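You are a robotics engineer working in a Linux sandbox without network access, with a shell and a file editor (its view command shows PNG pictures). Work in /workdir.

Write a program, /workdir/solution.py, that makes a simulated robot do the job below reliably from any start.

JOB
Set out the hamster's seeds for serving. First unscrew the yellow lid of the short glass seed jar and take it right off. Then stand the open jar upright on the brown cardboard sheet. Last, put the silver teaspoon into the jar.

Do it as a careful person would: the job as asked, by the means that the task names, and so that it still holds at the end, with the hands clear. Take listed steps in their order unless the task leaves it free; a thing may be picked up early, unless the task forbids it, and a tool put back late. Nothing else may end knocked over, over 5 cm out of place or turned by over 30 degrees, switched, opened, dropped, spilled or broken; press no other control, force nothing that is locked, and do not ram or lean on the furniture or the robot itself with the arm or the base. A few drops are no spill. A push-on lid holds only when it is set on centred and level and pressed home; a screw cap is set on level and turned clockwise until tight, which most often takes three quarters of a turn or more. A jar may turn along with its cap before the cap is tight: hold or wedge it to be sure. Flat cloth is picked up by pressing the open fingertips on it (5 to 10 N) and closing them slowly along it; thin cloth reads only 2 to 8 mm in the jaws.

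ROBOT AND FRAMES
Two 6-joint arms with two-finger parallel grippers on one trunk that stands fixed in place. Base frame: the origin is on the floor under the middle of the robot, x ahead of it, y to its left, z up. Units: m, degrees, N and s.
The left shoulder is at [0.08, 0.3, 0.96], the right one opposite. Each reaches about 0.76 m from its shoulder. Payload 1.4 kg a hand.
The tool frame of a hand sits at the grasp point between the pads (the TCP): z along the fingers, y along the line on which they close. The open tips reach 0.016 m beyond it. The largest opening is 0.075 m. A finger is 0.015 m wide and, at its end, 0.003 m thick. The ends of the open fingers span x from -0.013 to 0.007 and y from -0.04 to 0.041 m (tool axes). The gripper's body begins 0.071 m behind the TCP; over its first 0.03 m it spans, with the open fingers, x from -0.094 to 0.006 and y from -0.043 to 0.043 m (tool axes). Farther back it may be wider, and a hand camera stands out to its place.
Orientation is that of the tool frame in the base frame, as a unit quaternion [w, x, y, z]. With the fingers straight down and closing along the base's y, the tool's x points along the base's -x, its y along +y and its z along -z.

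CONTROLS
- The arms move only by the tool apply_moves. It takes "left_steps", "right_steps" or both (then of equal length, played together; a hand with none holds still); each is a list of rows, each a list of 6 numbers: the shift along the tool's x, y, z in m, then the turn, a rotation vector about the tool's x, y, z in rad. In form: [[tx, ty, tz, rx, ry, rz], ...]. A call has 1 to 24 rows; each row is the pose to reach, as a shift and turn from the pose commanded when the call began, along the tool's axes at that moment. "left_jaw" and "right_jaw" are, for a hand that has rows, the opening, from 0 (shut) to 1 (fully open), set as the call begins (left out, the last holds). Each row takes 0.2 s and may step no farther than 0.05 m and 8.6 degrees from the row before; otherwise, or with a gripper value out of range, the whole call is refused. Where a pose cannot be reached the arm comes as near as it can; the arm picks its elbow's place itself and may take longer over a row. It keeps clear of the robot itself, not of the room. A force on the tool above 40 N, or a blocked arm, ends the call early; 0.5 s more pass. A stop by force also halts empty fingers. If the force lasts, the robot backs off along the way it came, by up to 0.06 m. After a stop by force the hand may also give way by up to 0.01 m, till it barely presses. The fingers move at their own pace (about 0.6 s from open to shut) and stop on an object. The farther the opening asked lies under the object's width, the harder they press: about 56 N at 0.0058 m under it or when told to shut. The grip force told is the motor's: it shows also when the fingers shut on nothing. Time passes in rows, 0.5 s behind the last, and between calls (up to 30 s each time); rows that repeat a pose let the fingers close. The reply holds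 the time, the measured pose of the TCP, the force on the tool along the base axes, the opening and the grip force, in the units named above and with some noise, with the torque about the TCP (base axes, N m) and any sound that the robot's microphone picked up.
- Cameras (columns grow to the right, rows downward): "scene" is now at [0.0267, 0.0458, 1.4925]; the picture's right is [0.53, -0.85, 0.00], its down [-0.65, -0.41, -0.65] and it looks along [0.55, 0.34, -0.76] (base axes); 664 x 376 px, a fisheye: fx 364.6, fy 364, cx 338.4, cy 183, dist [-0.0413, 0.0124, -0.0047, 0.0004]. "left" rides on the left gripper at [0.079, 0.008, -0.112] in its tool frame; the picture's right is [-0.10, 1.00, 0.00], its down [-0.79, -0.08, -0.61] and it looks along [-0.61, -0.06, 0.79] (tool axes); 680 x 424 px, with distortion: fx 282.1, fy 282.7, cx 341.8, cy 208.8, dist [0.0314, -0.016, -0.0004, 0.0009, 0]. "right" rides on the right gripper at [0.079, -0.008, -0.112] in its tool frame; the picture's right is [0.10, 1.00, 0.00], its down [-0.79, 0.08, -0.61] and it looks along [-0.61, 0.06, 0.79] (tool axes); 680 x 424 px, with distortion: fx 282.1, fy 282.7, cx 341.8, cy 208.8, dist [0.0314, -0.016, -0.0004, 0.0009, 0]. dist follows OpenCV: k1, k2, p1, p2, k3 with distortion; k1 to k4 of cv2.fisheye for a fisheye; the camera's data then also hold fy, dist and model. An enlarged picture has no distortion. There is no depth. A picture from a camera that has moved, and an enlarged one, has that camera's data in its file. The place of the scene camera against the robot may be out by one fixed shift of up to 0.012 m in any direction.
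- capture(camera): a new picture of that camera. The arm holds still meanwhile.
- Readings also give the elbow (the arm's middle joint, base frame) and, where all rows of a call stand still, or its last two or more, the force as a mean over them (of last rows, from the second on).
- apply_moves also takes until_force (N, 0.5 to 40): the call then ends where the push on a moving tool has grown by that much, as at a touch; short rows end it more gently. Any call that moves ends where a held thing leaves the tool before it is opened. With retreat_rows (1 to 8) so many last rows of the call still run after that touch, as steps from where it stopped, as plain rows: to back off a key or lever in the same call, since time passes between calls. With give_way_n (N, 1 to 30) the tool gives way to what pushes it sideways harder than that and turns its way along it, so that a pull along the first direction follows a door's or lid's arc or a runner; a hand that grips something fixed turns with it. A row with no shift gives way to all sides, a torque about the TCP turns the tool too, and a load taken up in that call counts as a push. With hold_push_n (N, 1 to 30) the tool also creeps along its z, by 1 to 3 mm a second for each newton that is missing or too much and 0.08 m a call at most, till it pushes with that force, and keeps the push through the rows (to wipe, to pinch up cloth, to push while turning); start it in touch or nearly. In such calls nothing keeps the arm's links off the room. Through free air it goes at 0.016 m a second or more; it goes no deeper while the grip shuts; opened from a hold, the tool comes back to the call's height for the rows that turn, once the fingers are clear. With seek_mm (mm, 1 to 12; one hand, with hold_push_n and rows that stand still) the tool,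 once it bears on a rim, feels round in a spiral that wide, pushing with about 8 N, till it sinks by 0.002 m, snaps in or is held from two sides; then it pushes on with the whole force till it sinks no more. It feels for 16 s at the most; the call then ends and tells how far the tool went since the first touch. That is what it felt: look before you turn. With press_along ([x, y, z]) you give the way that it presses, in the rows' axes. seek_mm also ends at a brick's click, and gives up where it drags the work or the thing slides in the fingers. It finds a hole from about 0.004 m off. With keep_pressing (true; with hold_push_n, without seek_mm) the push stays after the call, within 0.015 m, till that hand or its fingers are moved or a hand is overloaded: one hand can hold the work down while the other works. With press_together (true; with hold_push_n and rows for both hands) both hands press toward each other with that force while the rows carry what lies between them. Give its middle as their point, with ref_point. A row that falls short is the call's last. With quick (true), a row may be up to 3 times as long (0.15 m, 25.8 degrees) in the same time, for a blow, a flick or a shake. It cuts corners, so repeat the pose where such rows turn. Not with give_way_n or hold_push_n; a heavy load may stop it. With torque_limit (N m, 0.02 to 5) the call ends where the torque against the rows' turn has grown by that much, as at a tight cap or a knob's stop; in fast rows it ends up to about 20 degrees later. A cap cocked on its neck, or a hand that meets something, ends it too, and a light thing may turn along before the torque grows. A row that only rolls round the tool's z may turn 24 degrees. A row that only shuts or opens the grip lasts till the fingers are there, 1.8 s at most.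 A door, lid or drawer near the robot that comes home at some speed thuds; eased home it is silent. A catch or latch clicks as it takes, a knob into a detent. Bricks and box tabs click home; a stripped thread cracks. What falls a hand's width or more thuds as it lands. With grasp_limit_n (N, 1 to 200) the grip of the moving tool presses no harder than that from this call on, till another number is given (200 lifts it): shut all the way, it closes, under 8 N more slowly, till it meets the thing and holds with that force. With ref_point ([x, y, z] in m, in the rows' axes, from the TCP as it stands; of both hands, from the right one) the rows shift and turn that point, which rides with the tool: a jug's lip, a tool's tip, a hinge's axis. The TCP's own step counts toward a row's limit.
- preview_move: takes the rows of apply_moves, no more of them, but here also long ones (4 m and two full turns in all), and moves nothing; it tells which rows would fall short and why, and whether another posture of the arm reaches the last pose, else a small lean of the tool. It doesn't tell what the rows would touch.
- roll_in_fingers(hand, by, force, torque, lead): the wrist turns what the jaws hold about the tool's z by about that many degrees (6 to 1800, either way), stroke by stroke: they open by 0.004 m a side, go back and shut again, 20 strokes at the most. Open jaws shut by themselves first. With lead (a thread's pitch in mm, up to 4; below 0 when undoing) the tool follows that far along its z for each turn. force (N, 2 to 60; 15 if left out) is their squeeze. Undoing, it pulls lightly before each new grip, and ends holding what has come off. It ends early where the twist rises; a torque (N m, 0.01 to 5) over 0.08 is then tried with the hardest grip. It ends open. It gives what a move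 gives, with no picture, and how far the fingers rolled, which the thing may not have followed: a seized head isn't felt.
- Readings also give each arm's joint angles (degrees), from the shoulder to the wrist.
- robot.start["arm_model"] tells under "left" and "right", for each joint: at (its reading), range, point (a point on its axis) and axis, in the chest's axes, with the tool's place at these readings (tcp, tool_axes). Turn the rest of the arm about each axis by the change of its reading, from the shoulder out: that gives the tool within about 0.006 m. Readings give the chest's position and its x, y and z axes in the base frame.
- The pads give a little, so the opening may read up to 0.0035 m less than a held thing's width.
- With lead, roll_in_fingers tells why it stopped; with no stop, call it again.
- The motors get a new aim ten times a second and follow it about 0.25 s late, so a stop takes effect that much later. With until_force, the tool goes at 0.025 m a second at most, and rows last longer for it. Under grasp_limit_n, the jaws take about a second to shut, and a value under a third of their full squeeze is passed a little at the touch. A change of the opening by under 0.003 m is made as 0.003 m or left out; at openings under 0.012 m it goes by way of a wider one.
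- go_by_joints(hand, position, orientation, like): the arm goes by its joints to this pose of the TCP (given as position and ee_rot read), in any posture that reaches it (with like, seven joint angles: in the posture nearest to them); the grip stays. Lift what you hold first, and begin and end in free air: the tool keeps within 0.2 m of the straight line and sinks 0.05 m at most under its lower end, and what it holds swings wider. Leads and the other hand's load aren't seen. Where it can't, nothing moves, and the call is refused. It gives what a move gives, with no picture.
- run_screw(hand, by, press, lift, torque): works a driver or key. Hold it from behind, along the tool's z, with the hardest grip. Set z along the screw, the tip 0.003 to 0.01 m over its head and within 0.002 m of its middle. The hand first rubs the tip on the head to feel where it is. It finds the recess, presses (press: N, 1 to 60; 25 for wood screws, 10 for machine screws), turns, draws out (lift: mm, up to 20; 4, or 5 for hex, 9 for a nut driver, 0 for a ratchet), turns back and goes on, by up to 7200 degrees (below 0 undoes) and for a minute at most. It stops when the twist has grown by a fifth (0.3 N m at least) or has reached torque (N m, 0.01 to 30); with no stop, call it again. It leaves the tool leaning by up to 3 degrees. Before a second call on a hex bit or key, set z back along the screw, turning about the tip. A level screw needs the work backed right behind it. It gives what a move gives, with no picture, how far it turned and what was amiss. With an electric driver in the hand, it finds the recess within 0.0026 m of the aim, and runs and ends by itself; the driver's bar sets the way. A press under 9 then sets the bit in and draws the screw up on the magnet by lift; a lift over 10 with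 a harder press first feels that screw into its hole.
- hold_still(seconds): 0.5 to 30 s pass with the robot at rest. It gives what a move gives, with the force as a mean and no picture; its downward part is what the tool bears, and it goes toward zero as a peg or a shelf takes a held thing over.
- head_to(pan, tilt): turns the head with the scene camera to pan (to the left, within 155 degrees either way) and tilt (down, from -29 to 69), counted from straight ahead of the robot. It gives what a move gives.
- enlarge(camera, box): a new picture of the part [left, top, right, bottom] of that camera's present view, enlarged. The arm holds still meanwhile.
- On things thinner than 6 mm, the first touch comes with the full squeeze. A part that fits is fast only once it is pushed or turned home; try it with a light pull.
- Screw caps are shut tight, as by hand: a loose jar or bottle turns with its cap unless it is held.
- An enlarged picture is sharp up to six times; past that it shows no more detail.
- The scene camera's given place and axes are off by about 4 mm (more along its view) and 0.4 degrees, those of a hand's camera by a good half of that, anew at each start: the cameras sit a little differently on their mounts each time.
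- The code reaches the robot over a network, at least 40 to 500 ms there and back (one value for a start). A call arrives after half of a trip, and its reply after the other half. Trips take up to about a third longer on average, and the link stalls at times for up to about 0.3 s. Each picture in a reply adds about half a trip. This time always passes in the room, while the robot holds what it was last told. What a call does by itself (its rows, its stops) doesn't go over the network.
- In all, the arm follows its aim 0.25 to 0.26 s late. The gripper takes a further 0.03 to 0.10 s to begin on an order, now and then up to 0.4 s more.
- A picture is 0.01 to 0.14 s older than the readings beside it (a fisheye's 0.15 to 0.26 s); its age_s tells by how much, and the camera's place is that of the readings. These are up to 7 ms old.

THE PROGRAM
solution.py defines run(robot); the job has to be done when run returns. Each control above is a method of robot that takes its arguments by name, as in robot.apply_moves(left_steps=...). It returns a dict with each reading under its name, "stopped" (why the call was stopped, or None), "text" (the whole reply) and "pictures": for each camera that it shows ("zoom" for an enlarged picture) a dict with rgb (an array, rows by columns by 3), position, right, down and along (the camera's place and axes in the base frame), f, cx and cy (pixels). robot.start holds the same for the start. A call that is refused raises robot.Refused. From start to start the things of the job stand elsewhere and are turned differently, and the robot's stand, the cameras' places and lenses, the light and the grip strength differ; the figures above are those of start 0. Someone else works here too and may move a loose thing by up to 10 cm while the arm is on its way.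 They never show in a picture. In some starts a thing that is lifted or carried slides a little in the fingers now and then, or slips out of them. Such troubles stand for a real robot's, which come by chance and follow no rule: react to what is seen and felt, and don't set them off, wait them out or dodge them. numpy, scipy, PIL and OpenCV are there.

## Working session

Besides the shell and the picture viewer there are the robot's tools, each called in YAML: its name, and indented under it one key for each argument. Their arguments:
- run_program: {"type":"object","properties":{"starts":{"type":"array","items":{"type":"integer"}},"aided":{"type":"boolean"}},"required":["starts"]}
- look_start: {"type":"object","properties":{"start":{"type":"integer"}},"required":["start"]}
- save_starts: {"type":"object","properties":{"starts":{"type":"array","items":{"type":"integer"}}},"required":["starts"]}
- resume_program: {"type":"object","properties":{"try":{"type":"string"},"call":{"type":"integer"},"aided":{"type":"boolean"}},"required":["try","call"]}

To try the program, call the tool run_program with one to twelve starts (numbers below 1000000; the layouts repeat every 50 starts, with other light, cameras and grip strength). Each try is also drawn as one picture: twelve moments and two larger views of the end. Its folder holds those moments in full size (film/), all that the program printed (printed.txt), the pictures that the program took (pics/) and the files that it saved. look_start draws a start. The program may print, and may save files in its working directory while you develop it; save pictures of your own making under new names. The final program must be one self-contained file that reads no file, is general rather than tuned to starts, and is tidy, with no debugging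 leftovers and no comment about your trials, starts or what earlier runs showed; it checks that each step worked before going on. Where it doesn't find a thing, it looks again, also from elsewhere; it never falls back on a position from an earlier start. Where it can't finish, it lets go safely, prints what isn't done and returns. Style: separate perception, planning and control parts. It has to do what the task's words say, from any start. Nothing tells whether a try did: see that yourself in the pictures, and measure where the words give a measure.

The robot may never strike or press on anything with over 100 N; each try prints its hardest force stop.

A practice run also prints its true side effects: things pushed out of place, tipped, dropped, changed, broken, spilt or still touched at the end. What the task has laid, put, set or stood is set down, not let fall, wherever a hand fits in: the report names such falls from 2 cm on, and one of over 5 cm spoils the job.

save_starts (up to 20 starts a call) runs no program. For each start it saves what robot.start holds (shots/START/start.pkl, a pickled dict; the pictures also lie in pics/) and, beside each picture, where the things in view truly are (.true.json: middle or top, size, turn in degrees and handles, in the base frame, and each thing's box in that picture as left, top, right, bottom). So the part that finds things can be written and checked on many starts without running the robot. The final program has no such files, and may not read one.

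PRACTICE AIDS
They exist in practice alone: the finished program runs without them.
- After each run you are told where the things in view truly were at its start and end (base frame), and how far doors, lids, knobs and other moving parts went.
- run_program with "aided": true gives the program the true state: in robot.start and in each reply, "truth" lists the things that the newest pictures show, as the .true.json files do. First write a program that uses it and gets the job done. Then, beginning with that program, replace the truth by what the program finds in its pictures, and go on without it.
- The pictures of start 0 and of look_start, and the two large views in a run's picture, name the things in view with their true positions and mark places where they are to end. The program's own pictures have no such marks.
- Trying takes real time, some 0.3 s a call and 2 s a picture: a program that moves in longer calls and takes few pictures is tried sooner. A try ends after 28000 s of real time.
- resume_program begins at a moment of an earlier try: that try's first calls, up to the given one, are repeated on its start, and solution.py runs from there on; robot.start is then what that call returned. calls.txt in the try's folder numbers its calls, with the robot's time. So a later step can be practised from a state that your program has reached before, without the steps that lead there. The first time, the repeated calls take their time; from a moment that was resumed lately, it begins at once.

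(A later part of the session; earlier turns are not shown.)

```bash
cd /workdir && cat src/f_job.py
```

```text
# ======================================================================= keeping watch

class Watch:
    """Takes pictures and keeps the belief and the room up to date from them."""

    HEAD_AIMS = ((5, 57), (-15, 50), (25, 50))  # pan and tilt

    def __init__(self, rig, room, travel):
        self.rig, self.room, self.belief, self.travel = rig, room, room.belief, travel
        self.edges = [EdgeOutline(1, 0.7), EdgeOutline(0, 0.45)]
        self.outlines = {"sheet": SheetOutline(), "jar": LidOutline()}
        self.wide = None
        self.jar_frame = self.bare_jar = None  # a part of the scene around the jar, and its view without the spoon
        self.spoon_was_over_jar = False  # when it last left the hand
        self.spoon_is_in_jar = False

    @property
    def jar_is_open(self):
        return isinstance(self.outlines["jar"], CollarOutline)

    def box(self, points):
        """A square of the scene camera's picture that holds these points."""
        pixels, size = self.wide.camera(self.belief).project(points), np.array(self.wide.open.shape[::-1])
        side = int(np.clip(np.ptp(pixels, axis=0).max(), 140, size.min()))
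        corner = np.clip((pixels.min(0) + pixels.max(0) - side) / 2, 0, size - side).astype(int)
        return [*corner.tolist(), *(corner + side).tolist()]

    def close_up(self, point):
        return self.rig.scene_view(self.box(point[None]))

    def overview(self, ys=(-0.28, 0.4)):
        return self.rig.scene_view(self.box(box((0.3, 0.8), ys, (self.belief["table"][2],))))

    def search(self, find, view):
        """Try to find something in a view, then in others from nearer by and from the hands."""
        if find(view) or any(find(self.overview(ys)) for ys in ((-0.4, 0.0), (0.1, 0.55))):
            return True
        for hand, pitch in itertools.product(HANDS, (85, 60)):
            self.travel(hand, Pose(np.array([0.4, PARKED[hand].p[1] / 3, 0.98]), tool_axes(0, pitch)))
            view = self.rig.hand_view(hand)
            self.look(view)
            self.travel(hand, PARKED[hand])
            if find(view):
                return True
        return False

    def past(self, view, names):
        """The view, with those of the named things that stand on the table hiding what is behind them."""
        shapes = {**SHAPES, "jar": SHAPES["open jar" if self.jar_is_open else "jar"]}
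        return view.behind(self.belief, [placed(self.belief.pose(name), part)
                                         for name in self.room.things.intersection(names) for part in shapes[name]])

    def look(self, view):
        """Refine the belief from a view. Tells for each thing in it whether it is where it was believed to be."""
        outlines = [o for name, o in self.outlines.items() if name in self.room.things] + self.edges
        met = {}
        while outlines:
            guess, surprise, shares = fit_outlines(self.belief, view, outlines)
            missed = [o for o, share in shares.items() if share < o.least_share]
            if not missed and surprise < 6:
                self.belief.x, self.belief.P = guess.x, guess.P
                return {**met, **{o.name: True for o in shares}}
            missed = missed or list(shares)[:1]
            met.update({o.name: False for o in missed})
            outlines = [o for o in outlines if o not in missed]
        return met

    def look_at_jar(self):
        return self.look(self.close_up(self.belief.pose("jar").p + 0.06 * UP))

    def note(self, name, sighting, least=0.55):
        """Take a good sighting as the thing's place."""
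        if sighting.score < least:
            return False
        self.belief.reset(name, [*sighting.xy, 0, np.radians(sighting.yaw)], [0.015, 0.015, 0.0003, 0.06])
        self.room.things.add(name)
        return True

    def find_table(self):
        for pan, tilt in self.HEAD_AIMS:
            self.rig.call("head_to", pan=pan, tilt=tilt)
            corner = sight_table(self.rig.scene_view(), self.belief)
            if corner is not None:
                self.belief.reset("table", [*corner, USUAL_TABLE_HEIGHT, 0], [0.02, 0.02, 0.005, 0.03])
                return True
        return False

    def find_jar(self, view):
        """Find the jar, shut or open; in doubt it is taken to be as it was."""
        shut, opened = sight_shut_jar(view, self.belief), sight_open_jar(view, self.belief)
        is_open = opened.score - shut.score > (-0.25 if self.jar_is_open else 0.1)
        if not self.note("jar", opened if is_open else shut, 0.48):
            return False
        self.outlines["jar"] = CollarOutline() if is_open else LidOutline()
        return True

    def find_sheet(self, view):
        return self.note("sheet", sight_sheet(self.past(view, {"jar"}), self.belief), 0.4)

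    def find_spoon(self, view):
        if not self.note("spoon", sight_spoon(self.past(view, {"jar", "lid"}), self.belief), 0.45):
            return False
        closer = self.close_up(self.belief.pose("spoon").p) if "scene" in view.names else view
        if self.measure_spoon(closer, 0.04, 0.65) < 0.65:
            self.room.things.discard("spoon")
        return "spoon" in self.room.things

    def measure_spoon(self, view, reach, least):
        """How well the spoon shows near its believed place; if at least that well, the belief is refined."""
        spoon = self.belief.pose("spoon")
        sighting = sight_spoon(self.past(view, {"jar", "lid"}), self.belief, spoon, reach)
        if sighting.score >= least:
            seen = Pose(at(sighting.xy, spoon.p[2]), about("z", sighting.yaw))
            rays = placed(seen, SPOON_ENDS) - view.camera(self.belief).p
            in_camera = rays @ view.camera(self.belief).R

            def misfit(belief):
                camera = view.camera(belief)
                aims = in_camera @ camera.R.T
                ends = placed(belief.pose("spoon"), SPOON_ENDS)
                return ((camera.p + aims * (ends[:, 2:] - camera.p[2]) / aims[:, 2:] - ends) @ seen.R)[:, :2].ravel()
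            slant = np.linalg.norm(rays[1]) / -rays[1, 2]
            self.belief.require(misfit, ["spoon", "table", *view.names], [0.02, 0.002, 0.0015 * slant ** 2, 0.002])
        return sighting.score

    def jar_is_on_sheet(self):
        return beyond_sheet(self.belief.pose("sheet"), self.belief.pose("jar").p) < -JAR_RADIUS

    def seat_jar(self):
        """Take in what the jar stands on: the table, the sheet, or the sheet's edge, where it leans."""
        beyond = beyond_sheet(self.belief.pose("sheet"), self.belief.pose("jar").p)
        on_edge = -0.01 < beyond < JAR_RADIUS + 0.005
        self.belief.x[self.belief.index["jar"][2]] = SHEET_THICKNESS * (0.7 if on_edge else beyond < 0)
        self.belief.reset("lean", np.zeros(2), np.full(2, 0.08 * on_edge))

    def remember_jar(self):
        self.jar_frame = self.box(self.belief.pose("jar").p[None] + 0.13 * UP)
        self.bare_jar = self.rig.scene_view(self.jar_frame)

    def locate_spoon(self, view):
        """Find the spoon in the jar or on the table, looking first where it is more likely to be."""
        def handle_shows():
            return (self.bare_jar is not None
                    and handle_over_jar(self.rig.scene_view(self.jar_frame), self.bare_jar, self.belief) > 0.8)

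        self.spoon_is_in_jar = ((self.spoon_was_over_jar and handle_shows())
                                or (not self.search(self.find_spoon, view) and handle_shows()))

    def survey(self):
        """With both arms out of the way, find the table and all that is on it anew."""
        if self.wide is None and not self.find_table():
            raise Trouble("the table is not to be seen")
        self.wide = self.rig.scene_view()
        self.room.things.clear()
        main = self.overview()
        for name, find in (("jar", self.find_jar), ("sheet", self.find_sheet)):
            if not self.search(find, main):
                raise Trouble(f"the {name} is not to be seen")
        self.seat_jar()
        self.look(main)
        self.look_at_jar()
        if self.jar_is_open:
            self.note("lid", sight_lid(self.past(main, {"jar"}), self.belief))
        self.locate_spoon(main)
        self.room.map_clutter(clutter_heights(self.past(self.wide, SHAPES), self.belief))

    def glance(self):
        """With the arms where they are, check whether the sheet or the spoon has been moved. Tells whether it has."""
        view, moved = self.past(self.overview(), {"jar", "lid"}), False
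        for name, sight in (("sheet", sight_sheet), ("spoon", sight_spoon)):
            if name in self.room.things:
                sighting, old = sight(view, self.belief), self.belief.pose(name)
                if sighting.score > 0.65 and np.linalg.norm(sighting.xy - old.p[:2]) > 0.012:
                    moved = self.note(name, sighting)
        self.look(view)
        return moved


# ======================================================================= the job

class Job:
    """Surveys the table, does the next step that is still to do, and starts over until none is left."""

    ROUNDS, IDLE_ROUNDS = 30, 5  # in all, and in a row without so much as a grip being tried

    def __init__(self, robot):
        self.belief = Belief()
        self.belief.reset("scene", np.zeros(6), [0.006] * 3 + [0.005] * 3)
        self.belief.reset("table", [*WORK_AREA[0], USUAL_TABLE_HEIGHT, 0], np.zeros(4))
        self.belief.reset("lean", np.zeros(2), np.zeros(2))
        self.rig, self.room = Rig(robot, self.belief), Room(self.belief)
        self.planner, self.watch = Planner(self.rig, self.room), Watch(self.rig, self.room, self.travel)
        self.engaged = set()  # hands whose fingers are around something
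        self.attempt = None  # the hand and pose of the grip that is being tried
        self.least_swing = 55  # for less, the shut jar is worth moving
        self.undone = "nothing has been done"

    def run(self):
        idle = 0
        for _ in range(self.ROUNDS):
            try:
                self.attempt = None
                self.withdraw()
                self.watch.survey()
                step = self.next_step()
                if step is None:
                    print("Done: the open jar stands on the cardboard sheet with the teaspoon in it.")
                    return
                step()
            except Trouble as trouble:
                print(f"Starting over, as {trouble}.")
                self.planner.failed = [*self.planner.failed, self.attempt] if self.attempt else []
            except (ValueError, cv2.error) as error:
                print(f"Starting over, as a measurement could not be worked out: {error}")
            idle = 0 if self.attempt else idle + 1
            if idle == self.IDLE_ROUNDS:
                break
        try:
            self.withdraw()
        except Trouble as trouble:
            print(f"The hands could not be withdrawn, as {trouble}.")
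        print(f"Not finished: {self.undone}.")

    def next_step(self):
        if not self.watch.jar_is_open:
            self.undone = "the jar is not open, not on the sheet, and the spoon is not in it"
            return self.open_jar
        if not self.watch.jar_is_on_sheet():
            self.undone = "the open jar does not stand on the sheet with the spoon in it"
            return self.stand_jar_on_sheet
        self.undone = "the spoon is not in the jar"
        return None if self.watch.spoon_is_in_jar else self.serve_spoon

    # ---- general moves

    def travel(self, hand, goal):
        self.rig.play(hand, self.planner.route(hand, goal))

    def release(self, hand, opening=JAW_SPAN, back=0.075):
        """Open the jaws and draw the fingers back from what they held."""
        self.rig.loads.pop(hand, None)
        self.rig.set_jaw(hand, opening)
        self.engaged.discard(hand)
        arm, way = self.rig.arms[hand], [backed(self.rig.pose(hand), d) for d in np.linspace(0.01, back, 6)]
        way = list(itertools.takewhile(lambda pose: arm.joints_for(self.belief, pose)[1] > -3, way))
        if way:
            self.rig.slide(hand, way[-1], step=0.012)

    def lay_down(self, hand, pose, opening):
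        """Lay what the hand holds on the table."""
        load = self.rig.loads[hand]
        self.travel(hand, shifted(pose, HOVER * UP))
        self.rig.lower(hand, pose)
        lying = chained(self.rig.pose(hand), load.pose)
        self.release(hand, opening, 0.05)
        self.watch.note(load.name, Sighting(lying.p[:2], heading_of(lying.R[:, 0]), 1.0))

    def withdraw(self):
        """Set down what is held (on a free place, else straight down), let go, and park both arms."""
        for hand in HANDS:
            held = self.rig.loads[hand].name if hand in self.rig.loads else None
            with contextlib.suppress(Trouble):
                if held == "lid":
                    self.lay_down(hand, self.planner.lid_place(hand), JAW_SPAN)
                elif held == "spoon":
                    self.lay_down(hand, self.planner.spoon_rest(hand), 0.04)
            with contextlib.suppress(Trouble):
                if hand in self.rig.loads:
                    place = chained(self.rig.pose(hand), self.rig.loads[hand].pose).p
                    self.rig.lower(hand, shifted(self.rig.pose(hand), self.room.spot(place) - place))
            if hand in self.engaged:
                self.release(hand)
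        for hand in HANDS:
            if gap(self.rig.pose(hand), PARKED[hand])[0] > 0.03:
                self.travel(hand, PARKED[hand])

    def approach(self, grip, stops):
        """Bring the open fingers around the jar, checking at each stop by the hand's camera where it stands."""
        hand = grip.hand
        if self.rig.opening(hand) < JAW_SPAN - 0.002:
            self.rig.set_jaw(hand, JAW_SPAN)
        sightings = 0
        for i in range(len(stops)):
            stop = grip.stops(self.belief.pose("jar").p, stops)[i]
            (self.rig.slide if i else self.travel)(hand, stop)
            met = self.watch.look(self.rig.hand_view(hand))
            if met.get("jar"):
                sightings += 1
            elif {**met, **self.watch.look_at_jar()}.get("jar") is False:
                raise Trouble("the jar is not where it was")
        if not sightings:
            raise Trouble(f"the {hand} hand's camera does not show the jar")
        foot = self.belief.pose("jar").p
        self.rig.settle(hand, grip.stops(foot, stops)[-1])
        self.engaged.add(hand)
        self.rig.slide(hand, grip.pose(foot), step=0.01)
        self.rig.settle(hand, grip.pose(foot), 0.002)

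    # ---- carrying the jar

    def move_jar(self, target):
        """Stand the jar at the place that target() gives."""
        grip = self.planner.jar_grip(self.belief.pose("jar").p, target())
        if not grip:
            raise Trouble("no hand can carry the jar to its place")
        hand = grip.hand
        self.attempt = hand, grip.pose(self.belief.pose("jar").p)
        self.approach(grip, BODY_STOPS)
        self.rig.grasp(hand, "jar", (0.06, 0.07), 40.0)
        foot = self.belief.pose("jar").p
        self.rig.loads[hand] = load = Load("jar", relative(self.rig.pose(hand), Pose(foot, np.eye(3))))
        self.room.things.discard("jar")
        try:
            self.carry_jar(grip, foot, target)
        finally:
            self.watch.note("jar", Sighting(chained(self.rig.pose(hand), load.pose).p[:2], 0, 1.0))
        self.release(hand)

    def carry_jar(self, grip, foot, target):
        """Carry the held jar upright, just over the table, and lower it until it stands."""
        hand, held, gripped = grip.hand, self.rig.loads[grip.hand].pose, self.rig.hand_view(grip.hand)

        def checked_view():
            view = self.rig.hand_view(hand)
            if slide_of_jar(view, gripped, self.belief, chained(self.rig.pose(hand), held)) > 0.006:
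                raise Trouble("the jar has slid in the fingers")
            return view

        self.watch.glance()
        for _ in range(3):
            plan = self.planner.carry(grip, foot, target())
            if not plan:
                raise Trouble("there is no way to carry the jar")
            way, grip = plan
            self.rig.settle(hand, way[0], 0.004)
            for leg in self.planner.legs(way, held):
                checked_view()
                self.rig.slide(hand, *leg, step=0.011)
            foot = target()
            if not self.watch.glance():
                break
        self.watch.look(checked_view())
        goal = grip.pose(target())
        self.rig.settle(hand, Pose(at(goal.p, self.rig.pose(hand).p[2]), goal.R), 0.004)
        if not self.rig.lower(hand, goal):
            raise Trouble("the jar did not come to stand")

    def stand_jar_on_sheet(self):
        def target():
            place = self.planner.place_on_sheet()
            if place is None:
                raise Trouble("something is in the way on the sheet")
            return place

        if self.planner.place_on_sheet() is None and "spoon" in self.room.things:
            self.clear_spoon_away()
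        else:
            self.move_jar(target)

    # ---- opening the jar

    def open_jar(self):
        foot = self.belief.pose("jar").p
        plan = self.planner.opening(foot) if self.room.inland(foot) > 0.05 else None
        if not plan or plan.last - plan.first < self.least_swing:
            spot, swing = self.planner.opening_spot(foot) or (None, 0)
            if swing > (plan.last - plan.first + 10 if plan else 0):
                self.move_jar(lambda: spot)
                self.least_swing = 40
                return
        if not plan:
            return self.clear_spoon_away()
        self.attempt = "right", plan.hold.pose(foot)
        self.approach(plan.hold, HOLD_STOPS)
        self.rig.grasp("right", "jar", (0.06, 0.07))
        self.belief.loosen("jar", [0.007, 0.007, 0, 0])
        self.watch.look_at_jar()
        self.approach(plan.lid_grip, LID_STOPS)
        self.unscrew(plan)
        self.watch.glance()
        self.lay_down("left", self.planner.lid_place("left"), JAW_SPAN)
        self.release("right")

    def unscrew(self, plan):
        """Swing the lid round stroke by stroke, pulling lightly, until it can be lifted off."""
        foot = self.belief.pose("jar").p

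        def arc(first, last, rise=0.0, base=0.0):
            count = int(abs(last - first) / 5) + 2
            return [shifted(plan.lid_grip._replace(heading=heading).pose(foot), (base + up) * UP) for heading, up
                    in zip(np.linspace(first, last, count)[1:], np.linspace(0, rise, count)[1:])]

        def spacing():
            return self.rig.pose("left").p[2] - self.rig.pose("right").p[2]

        heading = plan.lid_grip.heading
        for _ in range(int(800 / (plan.last - plan.first)) + 1):
            way = arc(heading, plan.first)
            self.rig.slide("left", *way)
            self.rig.settle("left", way[-1], 0.002)
            self.rig.grasp("left", "lid", (0.049, 0.06))
            gripped, lid = spacing(), relative(self.rig.pose("left"), Pose(foot + LID_BOTTOM * UP, np.eye(3)))
            self.rig.slide("left", *arc(plan.first, plan.last, 0.01, self.rig.pose("left").p[2] - way[-1].p[2]))
            heading = plan.last
            for pulls, parted in enumerate((0.009, 0.022), 1):
                self.rig.slide("left", shifted(self.rig.pose("left"), 0.018 * UP), step=0.006)
                if spacing() - gripped < parted:
                    break
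            else:
                self.rig.loads["left"] = Load("lid", lid)
                self.rig.settle("left", arc(heading, heading, base=LID_LIFT)[-1], 0.005)
                self.rig.check_load("left")
                self.watch.outlines["jar"] = CollarOutline()
                return
            self.rig.slide("left", shifted(self.rig.pose("left"), -0.02 * pulls * UP), step=0.007)
            self.rig.set_jaw("left", LID_JAWS)
        raise Trouble("the lid does not come off")

    # ---- the spoon

    def hover_over_spoon(self, pinch, reach):
        """Measure the spoon in the hand's camera, and go just above the pinch. Returns the pinch's pose."""
        if self.watch.measure_spoon(self.rig.hand_view(pinch.hand), reach, 0.6) < 0.35:
            raise Trouble("the spoon is not where it was")
        goal = pinch.pose(self.belief.pose("spoon"))
        if self.rig.opening(pinch.hand) > pinch.opening + 0.004:
            self.rig.set_jaw(pinch.hand, pinch.opening)
        self.rig.slide(pinch.hand, shifted(goal, HOVER * UP))
        self.rig.settle(pinch.hand, shifted(goal, HOVER * UP), 0.003)
        return goal

    def take_spoon(self, pinch):
        hand, lookout = pinch.hand, self.planner.lookout(pinch, self.belief.pose("spoon"))
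        self.watch.spoon_was_over_jar = False
        self.attempt = hand, pinch.pose(self.belief.pose("spoon"))
        self.rig.set_jaw(hand, JAW_SPAN)
        self.travel(hand, lookout)
        self.hover_over_spoon(pinch, 0.025)
        self.engaged.add(hand)
        for _ in range(3):
            goal = self.hover_over_spoon(pinch, 0.015)
            touched = self.rig.lower(hand, goal, 0.022)
            if not touched or self.rig.tip_height(hand)(self.belief) > -0.005:
                break
            self.rig.take_touch(hand)  # the hand was higher than believed, so its camera has misjudged the distance
            if gap(self.rig.pose(hand), pinch.pose(self.belief.pose("spoon")))[0] < 0.006:
                break
            self.rig.slide(hand, shifted(self.rig.pose(hand), (HOVER + 0.012) * UP), step=0.008)
        self.rig.grasp(hand, "spoon", (LEAST_WIDTH["spoon"], 0.045 if pinch.along > 0.02 else 0.014), 20.0)
        if touched and self.room.room_around(goal.p, {"spoon"}) > pinch.opening / 2:
            self.rig.take_touch(hand)
        self.rig.loads[hand] = Load("spoon", pinch.held())
        self.room.things.discard("spoon")
        self.rig.slide(hand, shifted(self.rig.pose(hand), (HOVER + 0.012) * UP), step=0.008)

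    def move_spoon(self, pinch, place):
        self.take_spoon(pinch)
        self.lay_down(pinch.hand, holding(place, pinch.held()), pinch.opening)

    def clear_spoon_away(self):
        """Lay the spoon somewhere else, far from the table's edges if it can be, to make room for the jar."""
        for inland in (0.15, 0.11, 0.07):
            move = self.planner.spoon_move(lambda place: self.room.inland(place.p) > inland
                                           and np.linalg.norm(place.p - self.belief.pose("spoon").p) > 0.06)
            if move:
                return self.move_spoon(*move)
        raise Trouble("there is no room to work")

    def serve_spoon(self):
        """Put the spoon into the jar, or first lay it where that can be done from."""
        if "spoon" not in self.room.things:
            raise Trouble("the spoon is not to be seen")
        spoon, insertions = self.belief.pose("spoon"), {}

        def is_nearer(place):
            return np.linalg.norm(place.p[:2] - BETWEEN_HANDS) < np.linalg.norm(spoon.p[:2] - BETWEEN_HANDS) - 0.05

        for along in HANDLE_PINCHES:
            pinch = self.planner.serving_pinch(spoon, along, insertions)
            if pinch:
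                return self.insert_spoon(pinch, insertions[pinch])
            move = (self.planner.spoon_move(lambda place: self.planner.serving_pinch(place, along, insertions))
                    or self.planner.spoon_move(is_nearer))
            if move:
                return self.move_spoon(*move)
        raise Trouble("no hand can bring the spoon into the jar")

    def insert_spoon(self, pinch, insertion):
        hand = pinch.hand
        self.watch.remember_jar()
        self.take_spoon(pinch)
        insertion = self.aim_spoon(hand, insertion)
        foot, held = self.belief.pose("jar").p, self.rig.loads[hand].pose
        mouth, deep, deepest = (holding(spoon_in_jar(insertion, foot, depth), held)
                                for depth in (0, insertion.depth - 0.012, insertion.depth))
        self.watch.spoon_was_over_jar = True
        self.rig.slide(hand, mouth, step=0.008)
        self.rig.settle(hand, mouth, 0.003)
        self.rig.slide(hand, deep, step=0.005)
        self.rig.lower(hand, deepest, 0.0)
        self.watch.note("standing spoon", Sighting(foot[:2], 0, 1.0))
        self.release(hand, 0.035, 0.05)

    def aim_spoon(self, hand, insertion):
        """Hold the spoon's tip over the jar's mouth, measuring in the scene camera how it sits in the fingers."""
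        pinched = self.rig.loads[hand].pose
        askew = 0.03 if self.rig.opening(hand) > 0.004 else 0.1  # held by its edges, or rolled onto its faces
        self.belief.reset("slip", np.zeros(6), [0.004, 0.001, 0.004, askew, 0.12, askew])

        def held(belief):
            return chained(nudged(Pose(FINGERTIP, np.eye(3)), belief["slip"]), shifted(pinched, -FINGERTIP))

        for _ in range(6):
            hover = holding(spoon_in_jar(insertion, self.belief.pose("jar").p, -HOVER), held(self.belief))
            if gap(self.rig.pose(hand), hover)[0] > 0.04:
                self.travel(hand, hover)
            self.rig.settle(hand, hover, 0.003)
            view, tool = self.rig.scene_view(self.watch.jar_frame), self.rig.true_pose(hand)
            if self.watch.look(view).get("jar") is False:
                raise Trouble("the jar is not where it was")
            spoon = chained(tool(self.belief), held(self.belief))
            pixel, score = sight_spoon_aloft(view, self.watch.bare_jar, self.belief, spoon, 0.03)
            if score < 0.35:
                raise Trouble("the spoon does not show over the jar")
            self.belief.require(lambda b: view.camera(b).project(placed(chained(tool(b), held(b)), BOWL)) - pixel,
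                                ["slip", "scene", *self.rig.arms[hand].names], 3.0)
            self.rig.loads[hand] = self.rig.loads[hand]._replace(pose=held(self.belief))
            if not self.planner.can_insert(hand, held(self.belief), insertion):
                other = self.planner.insertion(hand, held(self.belief))
                if other:
                    insertion = other
                    continue
            if gap(spoon, chained(tool(self.belief), held(self.belief)))[0] < 0.004:
                return insertion
            self.belief.loosen("slip", [0.002, 0, 0.002, 0, 0.03, 0])
        raise Trouble("the spoon does not keep still in the fingers")


def run(robot):
    Job(robot).run()
```

```bash
cd /workdir && sed -n 1,260p src/c_perception.py
```

```text
# ======================================================================= perception: pictures

WORK_AREA = np.array([[0.24, -0.42], [0.86, 0.56]])
FARTHEST_REACH = 0.76
FAR = 9.0


def sample(image, pixels, outside=0.0):
    pixels = np.asarray(pixels, np.float32)
    flat = pixels.reshape(-1, pixels.shape[-2], 2)
    values = cv2.remap(image.astype(np.float32, copy=False), flat[..., 0], flat[..., 1], cv2.INTER_LINEAR,
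                       borderValue=[outside] * 3)
    return values.reshape(pixels.shape[:-1] + image.shape[2:])


def ramp(x, low, high):
    return np.clip((x - low) / (high - low), 0, 1)


def disc(radius):
    return cv2.getStructuringElement(cv2.MORPH_ELLIPSE, (2 * int(round(radius)) + 1,) * 2)


def fill_hull(image, pixels, value):
    cv2.fillConvexPoly(image, cv2.convexHull(np.round(np.clip(pixels, -3000, 3000)).astype(np.int32)), value)


def silhouette(size, parts):
    """The mask of convex parts that are given by the pixels of their corners."""
    mask = np.zeros(size, np.uint8)
    for corners in parts:
        fill_hull(mask, corners, 1)
    return mask


def warmth(rgb):
    return (rgb[..., 0] - rgb[..., 2]) / (rgb[..., 0] + rgb[..., 2] + 0.04)


def yellowness(rgb):
    """Warmer than cardboard, or about as warm but much brighter, as the lid is where it glares."""
    red, green = rgb[..., 0], rgb[..., 1]
    warm = ramp(warmth(rgb) + 0.24 * ramp(green, 0.66, 0.9), 0.42, 0.55)
    return warm * ramp(green / (red + 0.01), 0.4, 0.5) * ramp(red, 0.07, 0.14)


def tanness(rgb):
    red, green = rgb[..., 0], rgb[..., 1]
    return ramp(warmth(rgb), 0.09, 0.17) * ramp(red, 0.3, 0.45) * ramp(red - green, -0.03, 0.0)


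def glow(rgb):
    return rgb[..., 0] - rgb[..., 2]


def streakiness(rgb, radius):
    """Bright warm lines that are less than about twice so many pixels wide."""
    return ramp(cv2.morphologyEx(glow(rgb), cv2.MORPH_TOPHAT, disc(radius)), 0.05, 0.16)


def colourfulness(rgb):
    return np.ptp(rgb, axis=-1) / (rgb.max(-1) + 0.15)


def paleness(rgb):
    return ramp(rgb.min(-1), 0.5, 0.7) * ramp(colourfulness(rgb), 0.2, 0.12)


class View:
    """A picture with its colours balanced, its camera as a function of the belief, and what is hidden in it."""

    def __init__(self, picture, correct, names):
        self.lens, self.names = Lens(picture), list(names)
        axes = np.array([picture["right"], picture["down"], picture["along"]]).T
        self.told = Pose(np.asarray(picture["position"], float), Rotation.from_matrix(axes).as_matrix())
        self.correct = correct
        rgb = cv2.GaussianBlur(picture["rgb"].astype(np.float32), (0, 0), 0.7)
        palest = rgb.min(2)
        self.rgb = rgb / np.maximum(np.median(rgb[palest >= np.percentile(palest, 88)], axis=0), 40)
        self.depth = np.full(palest.shape, FAR, np.float32)  # how far each pixel sees before something hides the rest

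    @property
    def open(self):
        return self.depth == FAR

    def camera(self, belief):
        return Camera(*self.correct(belief, self.told), self.lens)

    def behind(self, belief, parts=(), balls=()):
        """A copy of the view in which these convex parts and balls hide what is behind them."""
        camera, hulls = self.camera(belief), []
        for corners in parts:
            edges = ((corners[:, None] + corners) / 2).reshape(-1, 3)
            edges = edges[within(camera, edges)[:, 2] > 0.01]
            if len(edges) > 2:
                hulls.append(edges)
        for ball in balls:
            ray = ball[:3] - camera.p
            if unit(ray) @ camera.R[:, 2] > 0.4 and np.linalg.norm(ray) > 2 * ball[3]:
                across = unit(np.cross(ray, camera.R[:, 1]))
                hulls.append(ball[:3] + ring(ball[3], 0)[:, :2] @ [across, np.cross(across, unit(ray))])
        depth, distances = np.full_like(self.depth, FAR), [np.linalg.norm(hull.mean(0) - camera.p) for hull in hulls]
        for i in np.argsort(distances)[::-1]:
            fill_hull(depth, camera.project(hulls[i]), distances[i])
        view = copy.copy(self)
        view.depth = np.minimum(self.depth, cv2.erode(depth, disc(4)))
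        return view


class TopView:
    """A view redrawn from straight above, true to scale at one height over the table (rows: y, columns: x)."""

    def __init__(self, view, belief, height, area=WORK_AREA, cell=0.002):
        self.camera, self.origin, self.cell = view.camera(belief), area[0], cell
        xs, ys = (np.arange(low, high, cell) for low, high in area.T)
        self.places = np.stack(np.meshgrid(xs, ys, belief["table"][2] + height), -1)[:, :, 0]
        pixels = self.camera.project(self.places)
        ahead = unit(self.places - self.camera.p) @ self.camera.R[:, 2] > 0.55
        self.rgb, self.open = sample(view.rgb, pixels), (sample(view.open, pixels) > 0.99) & ahead
        self.inland = within(belief.pose("table"), self.places)[..., :2].min(-1)

    def blur(self, image, width):
        return cv2.GaussianBlur(image, (0, 0), width / self.cell)

    def stamp(self, parts):
        reach = int(0.11 / self.cell)
        return silhouette((2 * reach + 1,) * 2, [part[:, :2] / self.cell + reach for part in parts])

    def search(self, inside, around, shape, margin, turns=(0,), weight=1.0, doubt=1.0):
        """The place on the table and the turn (degrees) at which a shape fits best, and how well (up to 1)."""
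        pixel, degrees, score = best_match(inside, around, self.open, shape, margin / self.cell, turns,
                                           weight * (self.inland > 0), doubt)
        return Sighting(self.origin + pixel * self.cell, degrees, score)


Sighting = namedtuple("Sighting", "xy yaw score")


def best_match(inside, around, seen, shape, margin, turns, weight, doubt=1.0):
    """The pixel and turn at which a shape best lies on `inside` and a border around it on `around`, and that score.
    Hidden pixels count as a poor match, with `doubt` times the weight of the others."""
    border = cv2.dilate(shape, disc(2 * margin)) - cv2.dilate(shape, disc(margin))
    counts = np.where(seen, 1, doubt).astype(np.float32)
    pairs = [(np.where(seen, image, unseen).astype(np.float32) * counts, mask.astype(np.float32) / mask.sum())
             for image, unseen, mask in ((inside, 0.3, shape), (1.5 * (around - 1), -0.2, border))]

    def mean_under(image, mask):
        total = cv2.filter2D(image, -1, mask, borderType=cv2.BORDER_CONSTANT)
        return total if doubt == 1 else total / cv2.filter2D(counts, -1, mask)

    matches = []
    for degrees in turns:
        spin = cv2.getRotationMatrix2D([len(shape) // 2] * 2, -float(degrees), 1)
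        scores = weight * sum(mean_under(image, cv2.warpAffine(mask, spin, mask.shape)) for image, mask in pairs)
        row, column = np.unravel_index(np.argmax(scores), scores.shape)
        matches.append((np.array([column, row]), degrees, scores[row, column]))
    return max(matches, key=lambda match: match[2])


# ======================================================================= perception: finding things

def sight_table(view, belief):
    """The x and y of the near right corner of the pale table top."""
    top = TopView(view, belief, 0.0, cell=0.004)
    pale = cv2.morphologyEx(((paleness(top.rgb) > 0.6) & top.open).astype(np.uint8), cv2.MORPH_OPEN, disc(3))
    labels, count = ndimage.label(pale)
    if not count:
        return None
    table = labels == np.argmax(np.bincount(labels.ravel())[1:]) + 1
    near = np.percentile(table.argmax(1)[table.any(1)], 30)
    right = np.percentile(table.argmax(0)[table.any(0)], 30)
    return top.origin + np.array([near, right]) * top.cell


def seeds_beneath(view, top, height):
    """For each place of a top view, how surely dark seeds show where a jar's shoulder would be."""
    shoulders = top.places + 0.028 * unit((top.camera.p - top.places) * [1, 1, 0]) + (0.072 - height) * UP
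    light = sample(view.rgb, top.camera.project(shoulders)).mean(-1)
    return ramp(cv2.erode(cv2.blur(light, (3, 3)), disc(2)), 0.33, 0.18)


def sight_shut_jar(view, belief):
    top = TopView(view, belief, 0.092)
    return top.search(yellowness(top.rgb), ramp(colourfulness(top.rgb), 0.45, 0.3), top.stamp(SHAPES["lid"]), 0.008,
                      weight=seeds_beneath(view, top, 0.092))


def sight_open_jar(view, belief):
    top = TopView(view, belief, COLLAR_HEIGHT)
    streaks = streakiness(top.rgb, 2)
    collar = top.stamp([ring(COLLAR_RADIUS + 0.001, 0)]) - top.stamp([ring(COLLAR_RADIUS - 0.002, 0)])
    return top.search(cv2.dilate(streaks, disc(1)), 1 - streaks, collar, 0.004,
                      weight=seeds_beneath(view, top, COLLAR_HEIGHT))


def sight_lid(view, belief):
    top = TopView(view, belief, 0.008)
    return top.search(ramp(warmth(top.rgb), 0.15, 0.3) * ramp(top.rgb[..., 0], 0.55, 0.7), paleness(top.rgb),
                      top.stamp(SHAPES["lid"]), 0.008)


def sight_sheet(view, belief):
    top = TopView(view, belief, SHEET_THICKNESS, cell=0.003)
    top.open &= top.inland > 0
    return top.search(tanness(top.rgb), paleness(top.rgb), top.stamp(SHAPES["sheet"]), 0.007, range(0, 180, 6))


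def sight_spoon(view, belief, near=None, reach=0.04):
    """Looks all over the table, or more closely within reach of an earlier pose. Steel shows by its fine detail."""
    if near is None:
        top, turns, darkest = TopView(view, belief, 0.007), range(0, 360, 5), 0.3
        weight = top.places[..., 0] < FARTHEST_REACH
    else:
        top = TopView(view, belief, 0.007, near.p[:2] + [[-0.12], [0.12]], 0.001)
        turns, darkest = heading_of(near.R[:, 0]) + np.arange(-16, 17, 2), 0.1
        weight = np.linalg.norm((top.places - near.p)[..., :2], axis=-1) < reach
    top.open &= top.inland > 0.006
    light = top.rgb.mean(-1)
    detail = top.blur(np.abs(light - top.blur(light, 0.002)) / (top.blur(light, 0.006) + 0.05), 0.001)
    detail = cv2.morphologyEx(detail, cv2.MORPH_CLOSE, disc(0.005 / top.cell))
    grain = np.percentile(detail[top.open], 30) if top.open.any() else 0
    painted = cv2.morphologyEx(colourfulness(top.rgb), cv2.MORPH_OPEN, disc(0.008 / top.cell))
    steel = ramp(detail - grain, 0.015, 0.065) * ramp(painted, 0.4, 0.25)
    return top.search(steel, (1 - steel) * ramp(light, darkest, 1.7 * darkest), top.stamp(SHAPES["spoon"]), 0.007,
                      turns, weight, 1.0 if near is None else 0.2)


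def clutter_heights(view, belief, cell=0.01):
    """How high something may stand at each place of the work area: up to where bare table shows behind it."""
    top = TopView(view, belief, 0.0, cell=cell)
    covered = cv2.morphologyEx(((paleness(view.rgb) < 0.4) * view.open).astype(np.uint8), cv2.MORPH_OPEN, disc(1))
    standing, heights = top.open & (top.inland > 0.012), np.zeros(top.open.shape)
    for height in np.arange(0, 0.25, cell):
        standing &= sample(covered, top.camera.project(top.places + height * UP), outside=1.0) > 0.5
        heights += cell * standing
    return heights


def slide_of_jar(view, earlier, belief, jar):
    """How far (m) the seeds of a held jar with this pose have moved between two pictures of the hand's camera."""
    camera, size = view.camera(belief), np.array(view.open.shape[::-1])
    pixels = camera.project(placed(jar, np.vstack([ring(0.02, 0.012), ring(0.02, 0.06)])))
    (left, top), (right, bottom) = np.clip([pixels.min(0), pixels.max(0)], 0, size).astype(int)
    now, before = (np.log(np.clip(v.rgb.mean(-1), 0.03, 0.3)).astype(np.float32) for v in (view, earlier))
    scores = cv2.matchTemplate(now, before[top:bottom, left:right], cv2.TM_CCOEFF_NORMED)
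    shift = np.subtract(np.unravel_index(np.argmax(scores), scores.shape), (top, left))
    return np.linalg.norm(shift) * (np.linalg.norm((jar.p - camera.p)[:2]) - JAR_RADIUS) / view.lens.focal[0]


def change(view, earlier):
    """How surely each pixel shows something that an earlier picture of the same view lacks, soft shadows aside."""
    ratio = np.log((view.rgb + 0.1) / (earlier.rgb + 0.1))
    shade = cv2.medianBlur(np.clip(128 + 80 * ratio.mean(-1), 0, 255).astype(np.uint8), 121) / 80 - 1.6
    return ramp(np.abs(ratio - shade[..., None]).max(-1), 0.1, 0.3)


def sight_spoon_aloft(view, earlier, belief, spoon, reach):
    """The pixel of the spoon's bowl within about `reach` of where this pose puts it, and how well it matched.
```

```bash
cd /workdir && cat src/e_control.py; cat dev/dbg.py; cat dev/build.sh
```

```text
# ======================================================================= control

LEAST_WIDTH = {"jar": 0.049, "lid": 0.04, "spoon": 0.0011}  # with the jaws closer than this, the thing is not in them
FRICTION_BAND = np.array([0.15, 0.55, 0.5, 0.3, 0.3, 0.25])  # degrees by which a moving joint trails its aim


class Stopped(Trouble):
    """A move ended early."""


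class Rig:
    """The robot with its latest readings, moved and looked through in true (believed) coordinates."""

    def __init__(self, robot, belief):
        self.robot, self.belief, self.state = robot, belief, robot.start
        chest = np.array(robot.start["chest position"])
        self.arms = {hand: ArmModel(hand, Kinematics(robot.start["arm_model"][hand], chest), belief)
                     for hand in HANDS}
        self.lead = {hand: np.zeros(6) for hand in HANDS}
        self.loads = {}
        self.scene_place = np.array(robot.start["pictures"]["scene"]["position"])

    def call(self, name, **arguments):
        before = {hand: self.joints(hand) for hand in HANDS}
        try:
            reply = getattr(self.robot, name)(**arguments)
        except self.robot.Refused as refusal:
            raise Trouble(f"{name} was refused: {refusal}") from refusal
        if "left_position" in reply:
            self.state = reply
            for hand in HANDS:
                self.arms[hand].travelled(self.belief, np.abs(self.joints(hand) - before[hand]).max())
        return reply

    # ---- readings

    def joints(self, hand):
        return np.array(self.state[f"{hand}_joint angles"])[self.arms[hand].kinematics.real]

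    def reading(self, hand):
        w, x, y, z = self.state[f"{hand}_ee_rot"]
        return Pose(np.array(self.state[f"{hand}_position"]), Rotation.from_quat([x, y, z, w]).as_matrix())

    def true_pose(self, hand):
        """The tool's true pose as a function of the belief."""
        return self.arms[hand].corrector(self.joints(hand), self.reading(hand))

    def pose(self, hand):
        return self.true_pose(hand)(self.belief)

    def opening(self, hand):
        return self.state[f"{hand}_grip_width"]

    # ---- pictures

    def hand_view(self, hand):
        picture = self.call("capture", camera=hand)["pictures"][hand]
        arm, read, true_pose = self.arms[hand], self.reading(hand), self.true_pose(hand)

        def correct(belief, told):
            return chained(true_pose(belief), nudged(relative(read, told), belief[arm.mount]))
        return self.past_robot(View(picture, correct, arm.names), own=hand)

    def scene_view(self, box=None):
        if box is None:
            picture = self.call("capture", camera="scene")["pictures"]["scene"]
        else:
            picture = self.call("enlarge", camera="scene", box=box)["pictures"]["zoom"]
        self.scene_place = np.array(picture["position"])
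        return self.past_robot(View(picture, lambda belief, told: nudged(told, belief["scene"]), ["scene"]))

    def past_robot(self, view, own=None):
        parts, balls = [], []
        for hand in HANDS:
            pose, opening, load = self.pose(hand), self.opening(hand), self.loads.get(hand)
            parts += [placed(pose, part) for part in hand_parts(opening)]
            if load and load.name != "spoon":
                parts += [placed(chained(pose, load.pose), part) for part in SHAPES[load.name]]
            if hand != own:
                balls.extend(placed(pose, hand_balls(opening)[:4]))
                balls.extend(arm_balls(self.arms[hand].kinematics, self.joints(hand)))
        return view.behind(self.belief, parts, balls)

    # ---- moves

    def play(self, hand, postures, **options):
        """Move through joint postures, leading each joint by its friction."""
        kinematics, start = self.arms[hand].kinematics, self.joints(hand)
        lead, aims = self.lead[hand], []
        for q, previous in zip(postures, [start, *postures]):
            lead = np.clip(lead + 5 * (q - previous), -FRICTION_BAND, FRICTION_BAND)
            aims.append(q + lead - self.lead[hand])
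        poses = [kinematics.forward(q) for q in aims + aims[-1:]]
        origin, stopped = kinematics.forward(start), None
        while poses and not stopped:
            chunk, poses = poses[:24], poses[24:]
            rows = [np.r_[step.p, turn_vector(step.R)].tolist() for step in (relative(origin, pose) for pose in chunk)]
            reply = self.call("apply_moves", **{f"{hand}_steps": rows}, **options)
            stopped, origin = reply["stopped"], chunk[-1]
        lag = np.zeros(6) if stopped else self.lead[hand] + aims[-1] - self.joints(hand)
        self.lead[hand] = np.clip(lag, -FRICTION_BAND, FRICTION_BAND)
        self.check_load(hand)
        if stopped:
            raise Stopped(f"the {hand} arm was stopped: {stopped}")

    def check_load(self, hand):
        load = self.loads.get(hand)
        if load and self.opening(hand) < LEAST_WIDTH[load.name]:
            del self.loads[hand]
            raise Trouble(f"the {load.name} slipped out of the {hand} hand")

    def slide(self, hand, *goals, step=0.02, **options):
        """Move the tool along straight lines through the goals."""
        corners = [self.pose(hand), *goals]
        solved = [self.arms[hand].joints_for(self.belief, pose)
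                  for a, b in zip(corners, corners[1:]) for pose in straight(a, b, step)]
        if min(slack for _, slack in solved) < -6:
            raise Trouble(f"the {hand} hand cannot reach its goal")
        self.play(hand, [q for q, _ in solved], **options)

    def settle(self, hand, goal, near=0.0015):
        """Go to a goal close by, and take out what friction and load leave between the tool and it."""
        for attempt in range(6):
            distance, angle = gap(self.pose(hand), goal)
            if distance < near + 0.0006 * attempt and angle < 1.5 + 0.3 * attempt:
                return
            self.slide(hand, goal, step=0.008)

    def lower(self, hand, goal, beyond=0.014):
        """Bring the tool down to about the goal in small steps, till something bears it. Tells whether it did."""
        stalls = 0
        for _ in range(16):
            height = self.pose(hand).p[2]
            if height < goal.p[2] - beyond:
                break
            aim = max(height - 0.012, goal.p[2] + 0.004) if height > goal.p[2] + 0.01 else height - 0.004
            try:
                self.slide(hand, Pose(at(goal.p, aim), goal.R), step=0.004)
            except Stopped:
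                return True
            stalls = stalls + 1 if height - self.pose(hand).p[2] < 0.0013 else 0
            if stalls >= 2:
                return True
        return False

    def tip_height(self, hand):
        """The height of the fingertips over the table as a function of the belief."""
        tool, tips = self.true_pose(hand), box((-0.011, 0.006), (0,), (0.016,))
        return lambda belief: placed(tool(belief), tips)[:, 2:].min(0) - belief["table"][2]

    def take_touch(self, hand):
        """Take in that the fingertips rest on the table."""
        self.belief.require(self.tip_height(hand), ["table", *self.arms[hand].names], 0.002)

    def set_jaw(self, hand, opening, force=200.0):
        """Move the jaws, again if a stop by force halts them. Returns the opening."""
        order = {f"{hand}_steps": [[0.0] * 6] * 2, f"{hand}_jaw": float(opening / JAW_SPAN), "grasp_limit_n": force}
        for _ in range(3):
            if not self.call("apply_moves", **order)["stopped"]:
                break
        return self.opening(hand)

    def grasp(self, hand, name, widths, force=200.0):
        """Shut the jaws, and check that they stop on something of the right width."""
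        if not widths[0] < self.set_jaw(hand, 0.0, force) < widths[1]:
            raise Trouble(f"the {hand} hand missed the {name}")

# ---- development hooks
import time as _time, traceback as _tb
np.set_printoptions(precision=4, suppress=True, linewidth=200)
_LOG=open('log.txt','w'); _N=[0]; _T={}; _J=[None]
_KEY={'jar':'seed jar','lid':'seed jar lid','sheet':'cardboard offcut','spoon':'teaspoon'}
_WATCH=['jar','lid']
def log(*a): print(*a,file=_LOG,flush=True)
def mm(v): return '['+' '.join(f'{x*1000:.0f}' for x in v)+']'
def draw(view,b,outs,tag=''):
    im=np.clip(view.rgb*220,0,255).astype(np.uint8); cam=view.camera(b)
    e=cv2.morphologyEx((view.open<.5).astype(np.uint8),cv2.MORPH_GRADIENT,np.ones((2,2),np.uint8))>0; im[e]=(0,160,0)
    for o in outs:
        for u in o.trace(b,cam)[1]: cv2.circle(im,tuple(int(round(v)) for v in np.clip(u,-9,2000)),1,(255,0,0),-1)
    cv2.imwrite(f'v{_N[0]:03d}_{tag}.jpg',im[...,::-1])
_call=Rig.call
_STD=('time_s','left_','right_','chest','head pan')
def _logged(self,name,**k):
    _N[0]+=1
    r=_call(self,name,**k)
    for t in r.get('truth',[]): _T[t['name']]=t
    h='left' if ('left_steps' in k or k.get('hand')=='left') else 'right'
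    o={a:(len(v) if a.endswith('steps') else v) for a,v in k.items()}
    if 'left_position' in r:
        extra=[l[:150] for l in r['text'].split('\n') if not l.startswith(_STD) and 'joints allow' not in l and 'stops so far' not in l]
        tr=' '.join(f"{n}{mm(t['centre'])}y{t['yaw']:.0f}t{t['tilt']}" for n in _WATCH for t in r.get('truth',[]) if t['name']==_KEY[n] and 'yaw' in t)
        o=' '.join(f"{a.replace('_steps','').replace('grasp_limit_n','gl').replace('left','L').replace('right','R')}={v if not isinstance(v,float) else round(v,2)}" for a,v in o.items())
        P=self.pose(h)
        log(f" #{_N[0]} {r['time_s']:.0f}s{name.replace('apply_moves','')} {o} p{mm(P.p)} d{mm(P.p-self.reading(h).p)} h{heading_of(np.cross(P.R[:,1],UP)):.0f} F{np.round(r[h+'_contact_force']).astype(int).tolist()} T{r[h+'_torque'][2]} w{r[h+'_grip_width']*1000:.1f}".replace(', ',' '),tr,r['stopped'] or '',extra or '')
    return r
Rig.call=_logged
def _err(b,name):
    t=_T.get(_KEY[name])
    return f"{name}{mm(b[name][:2])}"+(f" err{mm(b[name][:2]-t['centre'][:2])}" if t else '')
_look=Watch.look
def _look2(self,view):
    outs=[o for name,o in self.outlines.items() if name in self.room.things]+self.edges
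    g,s,sh=fit_outlines(self.belief,view,outs)
    r=_look(self,view)
    draw(view,self.belief,outs,view.names[0].split()[0])
    log(f"look#{_N[0]} {view.names[0].split()[0]} s{s:.1f}",' '.join(f'{o.name}{v:.2f}' for o,v in sh.items()),_err(self.belief,'jar') if 'jar' in self.belief.index else '',(f"lean{np.degrees(np.linalg.norm(self.belief['lean'])):.0f}" if self.belief['lean'].any() else ''),'' if all(r.values()) else r)
    return r
Watch.look=_look2
_note=Watch.note
def _note2(self,name,s,*a):
    t=_T.get(_KEY.get(name))
    log(f"note {name} {mm(s.xy)} y{s.yaw:.0f} score {s.score:.2f}",f"err{mm(s.xy-t['centre'][:2])} y{t['yaw']:.0f}" if t and 'yaw' in t else '')
    return _note(self,name,s,*a)
Watch.note=_note2
_ms=Watch.measure_spoon
def _ms2(self,view,reach,least):
    P=lambda: {h:self.rig.pose(h).p for h in HANDS}; a=P(); s0=self.belief['spoon'].copy()
    r=_ms(self,view,reach,least); c=P(); h=view.names[0].split()[0]
    im=np.clip(view.rgb*220,0,255).astype(np.uint8)
    for part in SHAPES['spoon']:
        for u in view.camera(self.belief).project(placed(self.belief.pose('spoon'),part)): cv2.circle(im,tuple(int(round(v)) for v in np.clip(u,-9,2000)),1,(255,0,0),-1)
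    cv2.imwrite(f'v{_N[0]:03d}_{h}.jpg',im[...,::-1])
    log(f"spoon#{_N[0]} {h} score {r:.2f}",_err(self.belief,'spoon'),f"y{np.degrees(self.belief['spoon'][3]):.0f} moved{mm(self.belief['spoon'][:2]-s0[:2])}",f"hand{mm(c[h]-a[h])}" if h in a else '')
    return r
Watch.measure_spoon=_ms2
def _trace(cls,name,watch=None,result=False):
    f=getattr(cls,name)
    def g(*a,**k):
        if watch: _WATCH[:]=watch
        if not result: log('==',name,*[tuple(np.round(x,3) if isinstance(x,float) else x for x in v) for v in a[1:] if isinstance(v,(Grip,Pinch))])
        try: r=f(*a,**k)
        except Trouble as e: log('!!',name,e); raise
        if result: log('->',name,r)
        return r
    setattr(cls,name,g)
for _n,_w in(('withdraw',None),('approach',None),('move_jar',['jar']),('open_jar',['jar','lid']),('unscrew',None),('lay_down',None),('take_spoon',['spoon']),('move_spoon',None),('insert_spoon',None),('aim_spoon',['jar','spoon']),('release',None)):
    _trace(Job,_n,_w)
_trace(Watch,'survey'); _trace(Watch,'glance',result=True); _trace(Rig,'lower',result=True)
_op=Planner.opening
def _op2(self,foot):
    r=_op(self,foot); log('   plan at',mm(foot[:2]),'inland',mm(within(self.belief.pose('table'),foot)[:2]),r and (r.hold.heading,r.lid_grip.pitch,int(r.first),int(r.last))); return r
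Planner.opening=_op2
def _res(name):
    f=globals()[name]
    def g(*a,**k):
        r=f(*a,**k); log('->',name,r); return r
    globals()[name]=g
for _n in('sight_spoon_aloft','handle_over_jar','slide_of_jar'): _res(_n)
import json as _json
_SL=open('settle.txt','w'); _IN=[None]
_play=Rig.play
def _play2(self,hand,postures,**k):
    q0=self.joints(hand); l0=self.lead[hand].copy()
    try: return _play(self,hand,postures,**k)
    finally: print(_json.dumps(dict(h=hand,n=len(postures),s=_IN[0],q0=q0.tolist(),goal=postures[-1].tolist(),qs=np.round(postures,3).tolist(),q1=self.joints(hand).tolist(),l0=l0.tolist(),l1=self.lead[hand].tolist(),load=hand in self.loads)),file=_SL,flush=True)
Rig.play=_play2
_settle=Rig.settle
def _settle2(self,hand,goal,near=0.0015):
    _IN[0]=_N[0]; n=_N[0]
    try: _settle(self,hand,goal,near)
    finally: _IN[0]=None
    if _N[0]>n: log(f'settled {_N[0]-n} near{near} {mm(self.pose(hand).p-goal.p)} a{gap(self.pose(hand),goal)[1]:.1f}')
Rig.settle=_settle2
Job.ROUNDS=16
_run=run
def run(robot):
    for t in robot.start.get('truth',[]): _T[t['name']]=t
    try: _run(robot)
    except Exception: log(_tb.format_exc()); raise
cd /workdir; cat src/[a-f]_*.py > solution.py; if [ "$1" != final ]; then cat dev/dbg.py >> solution.py; fi; python3 -m py_compile solution.py
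```

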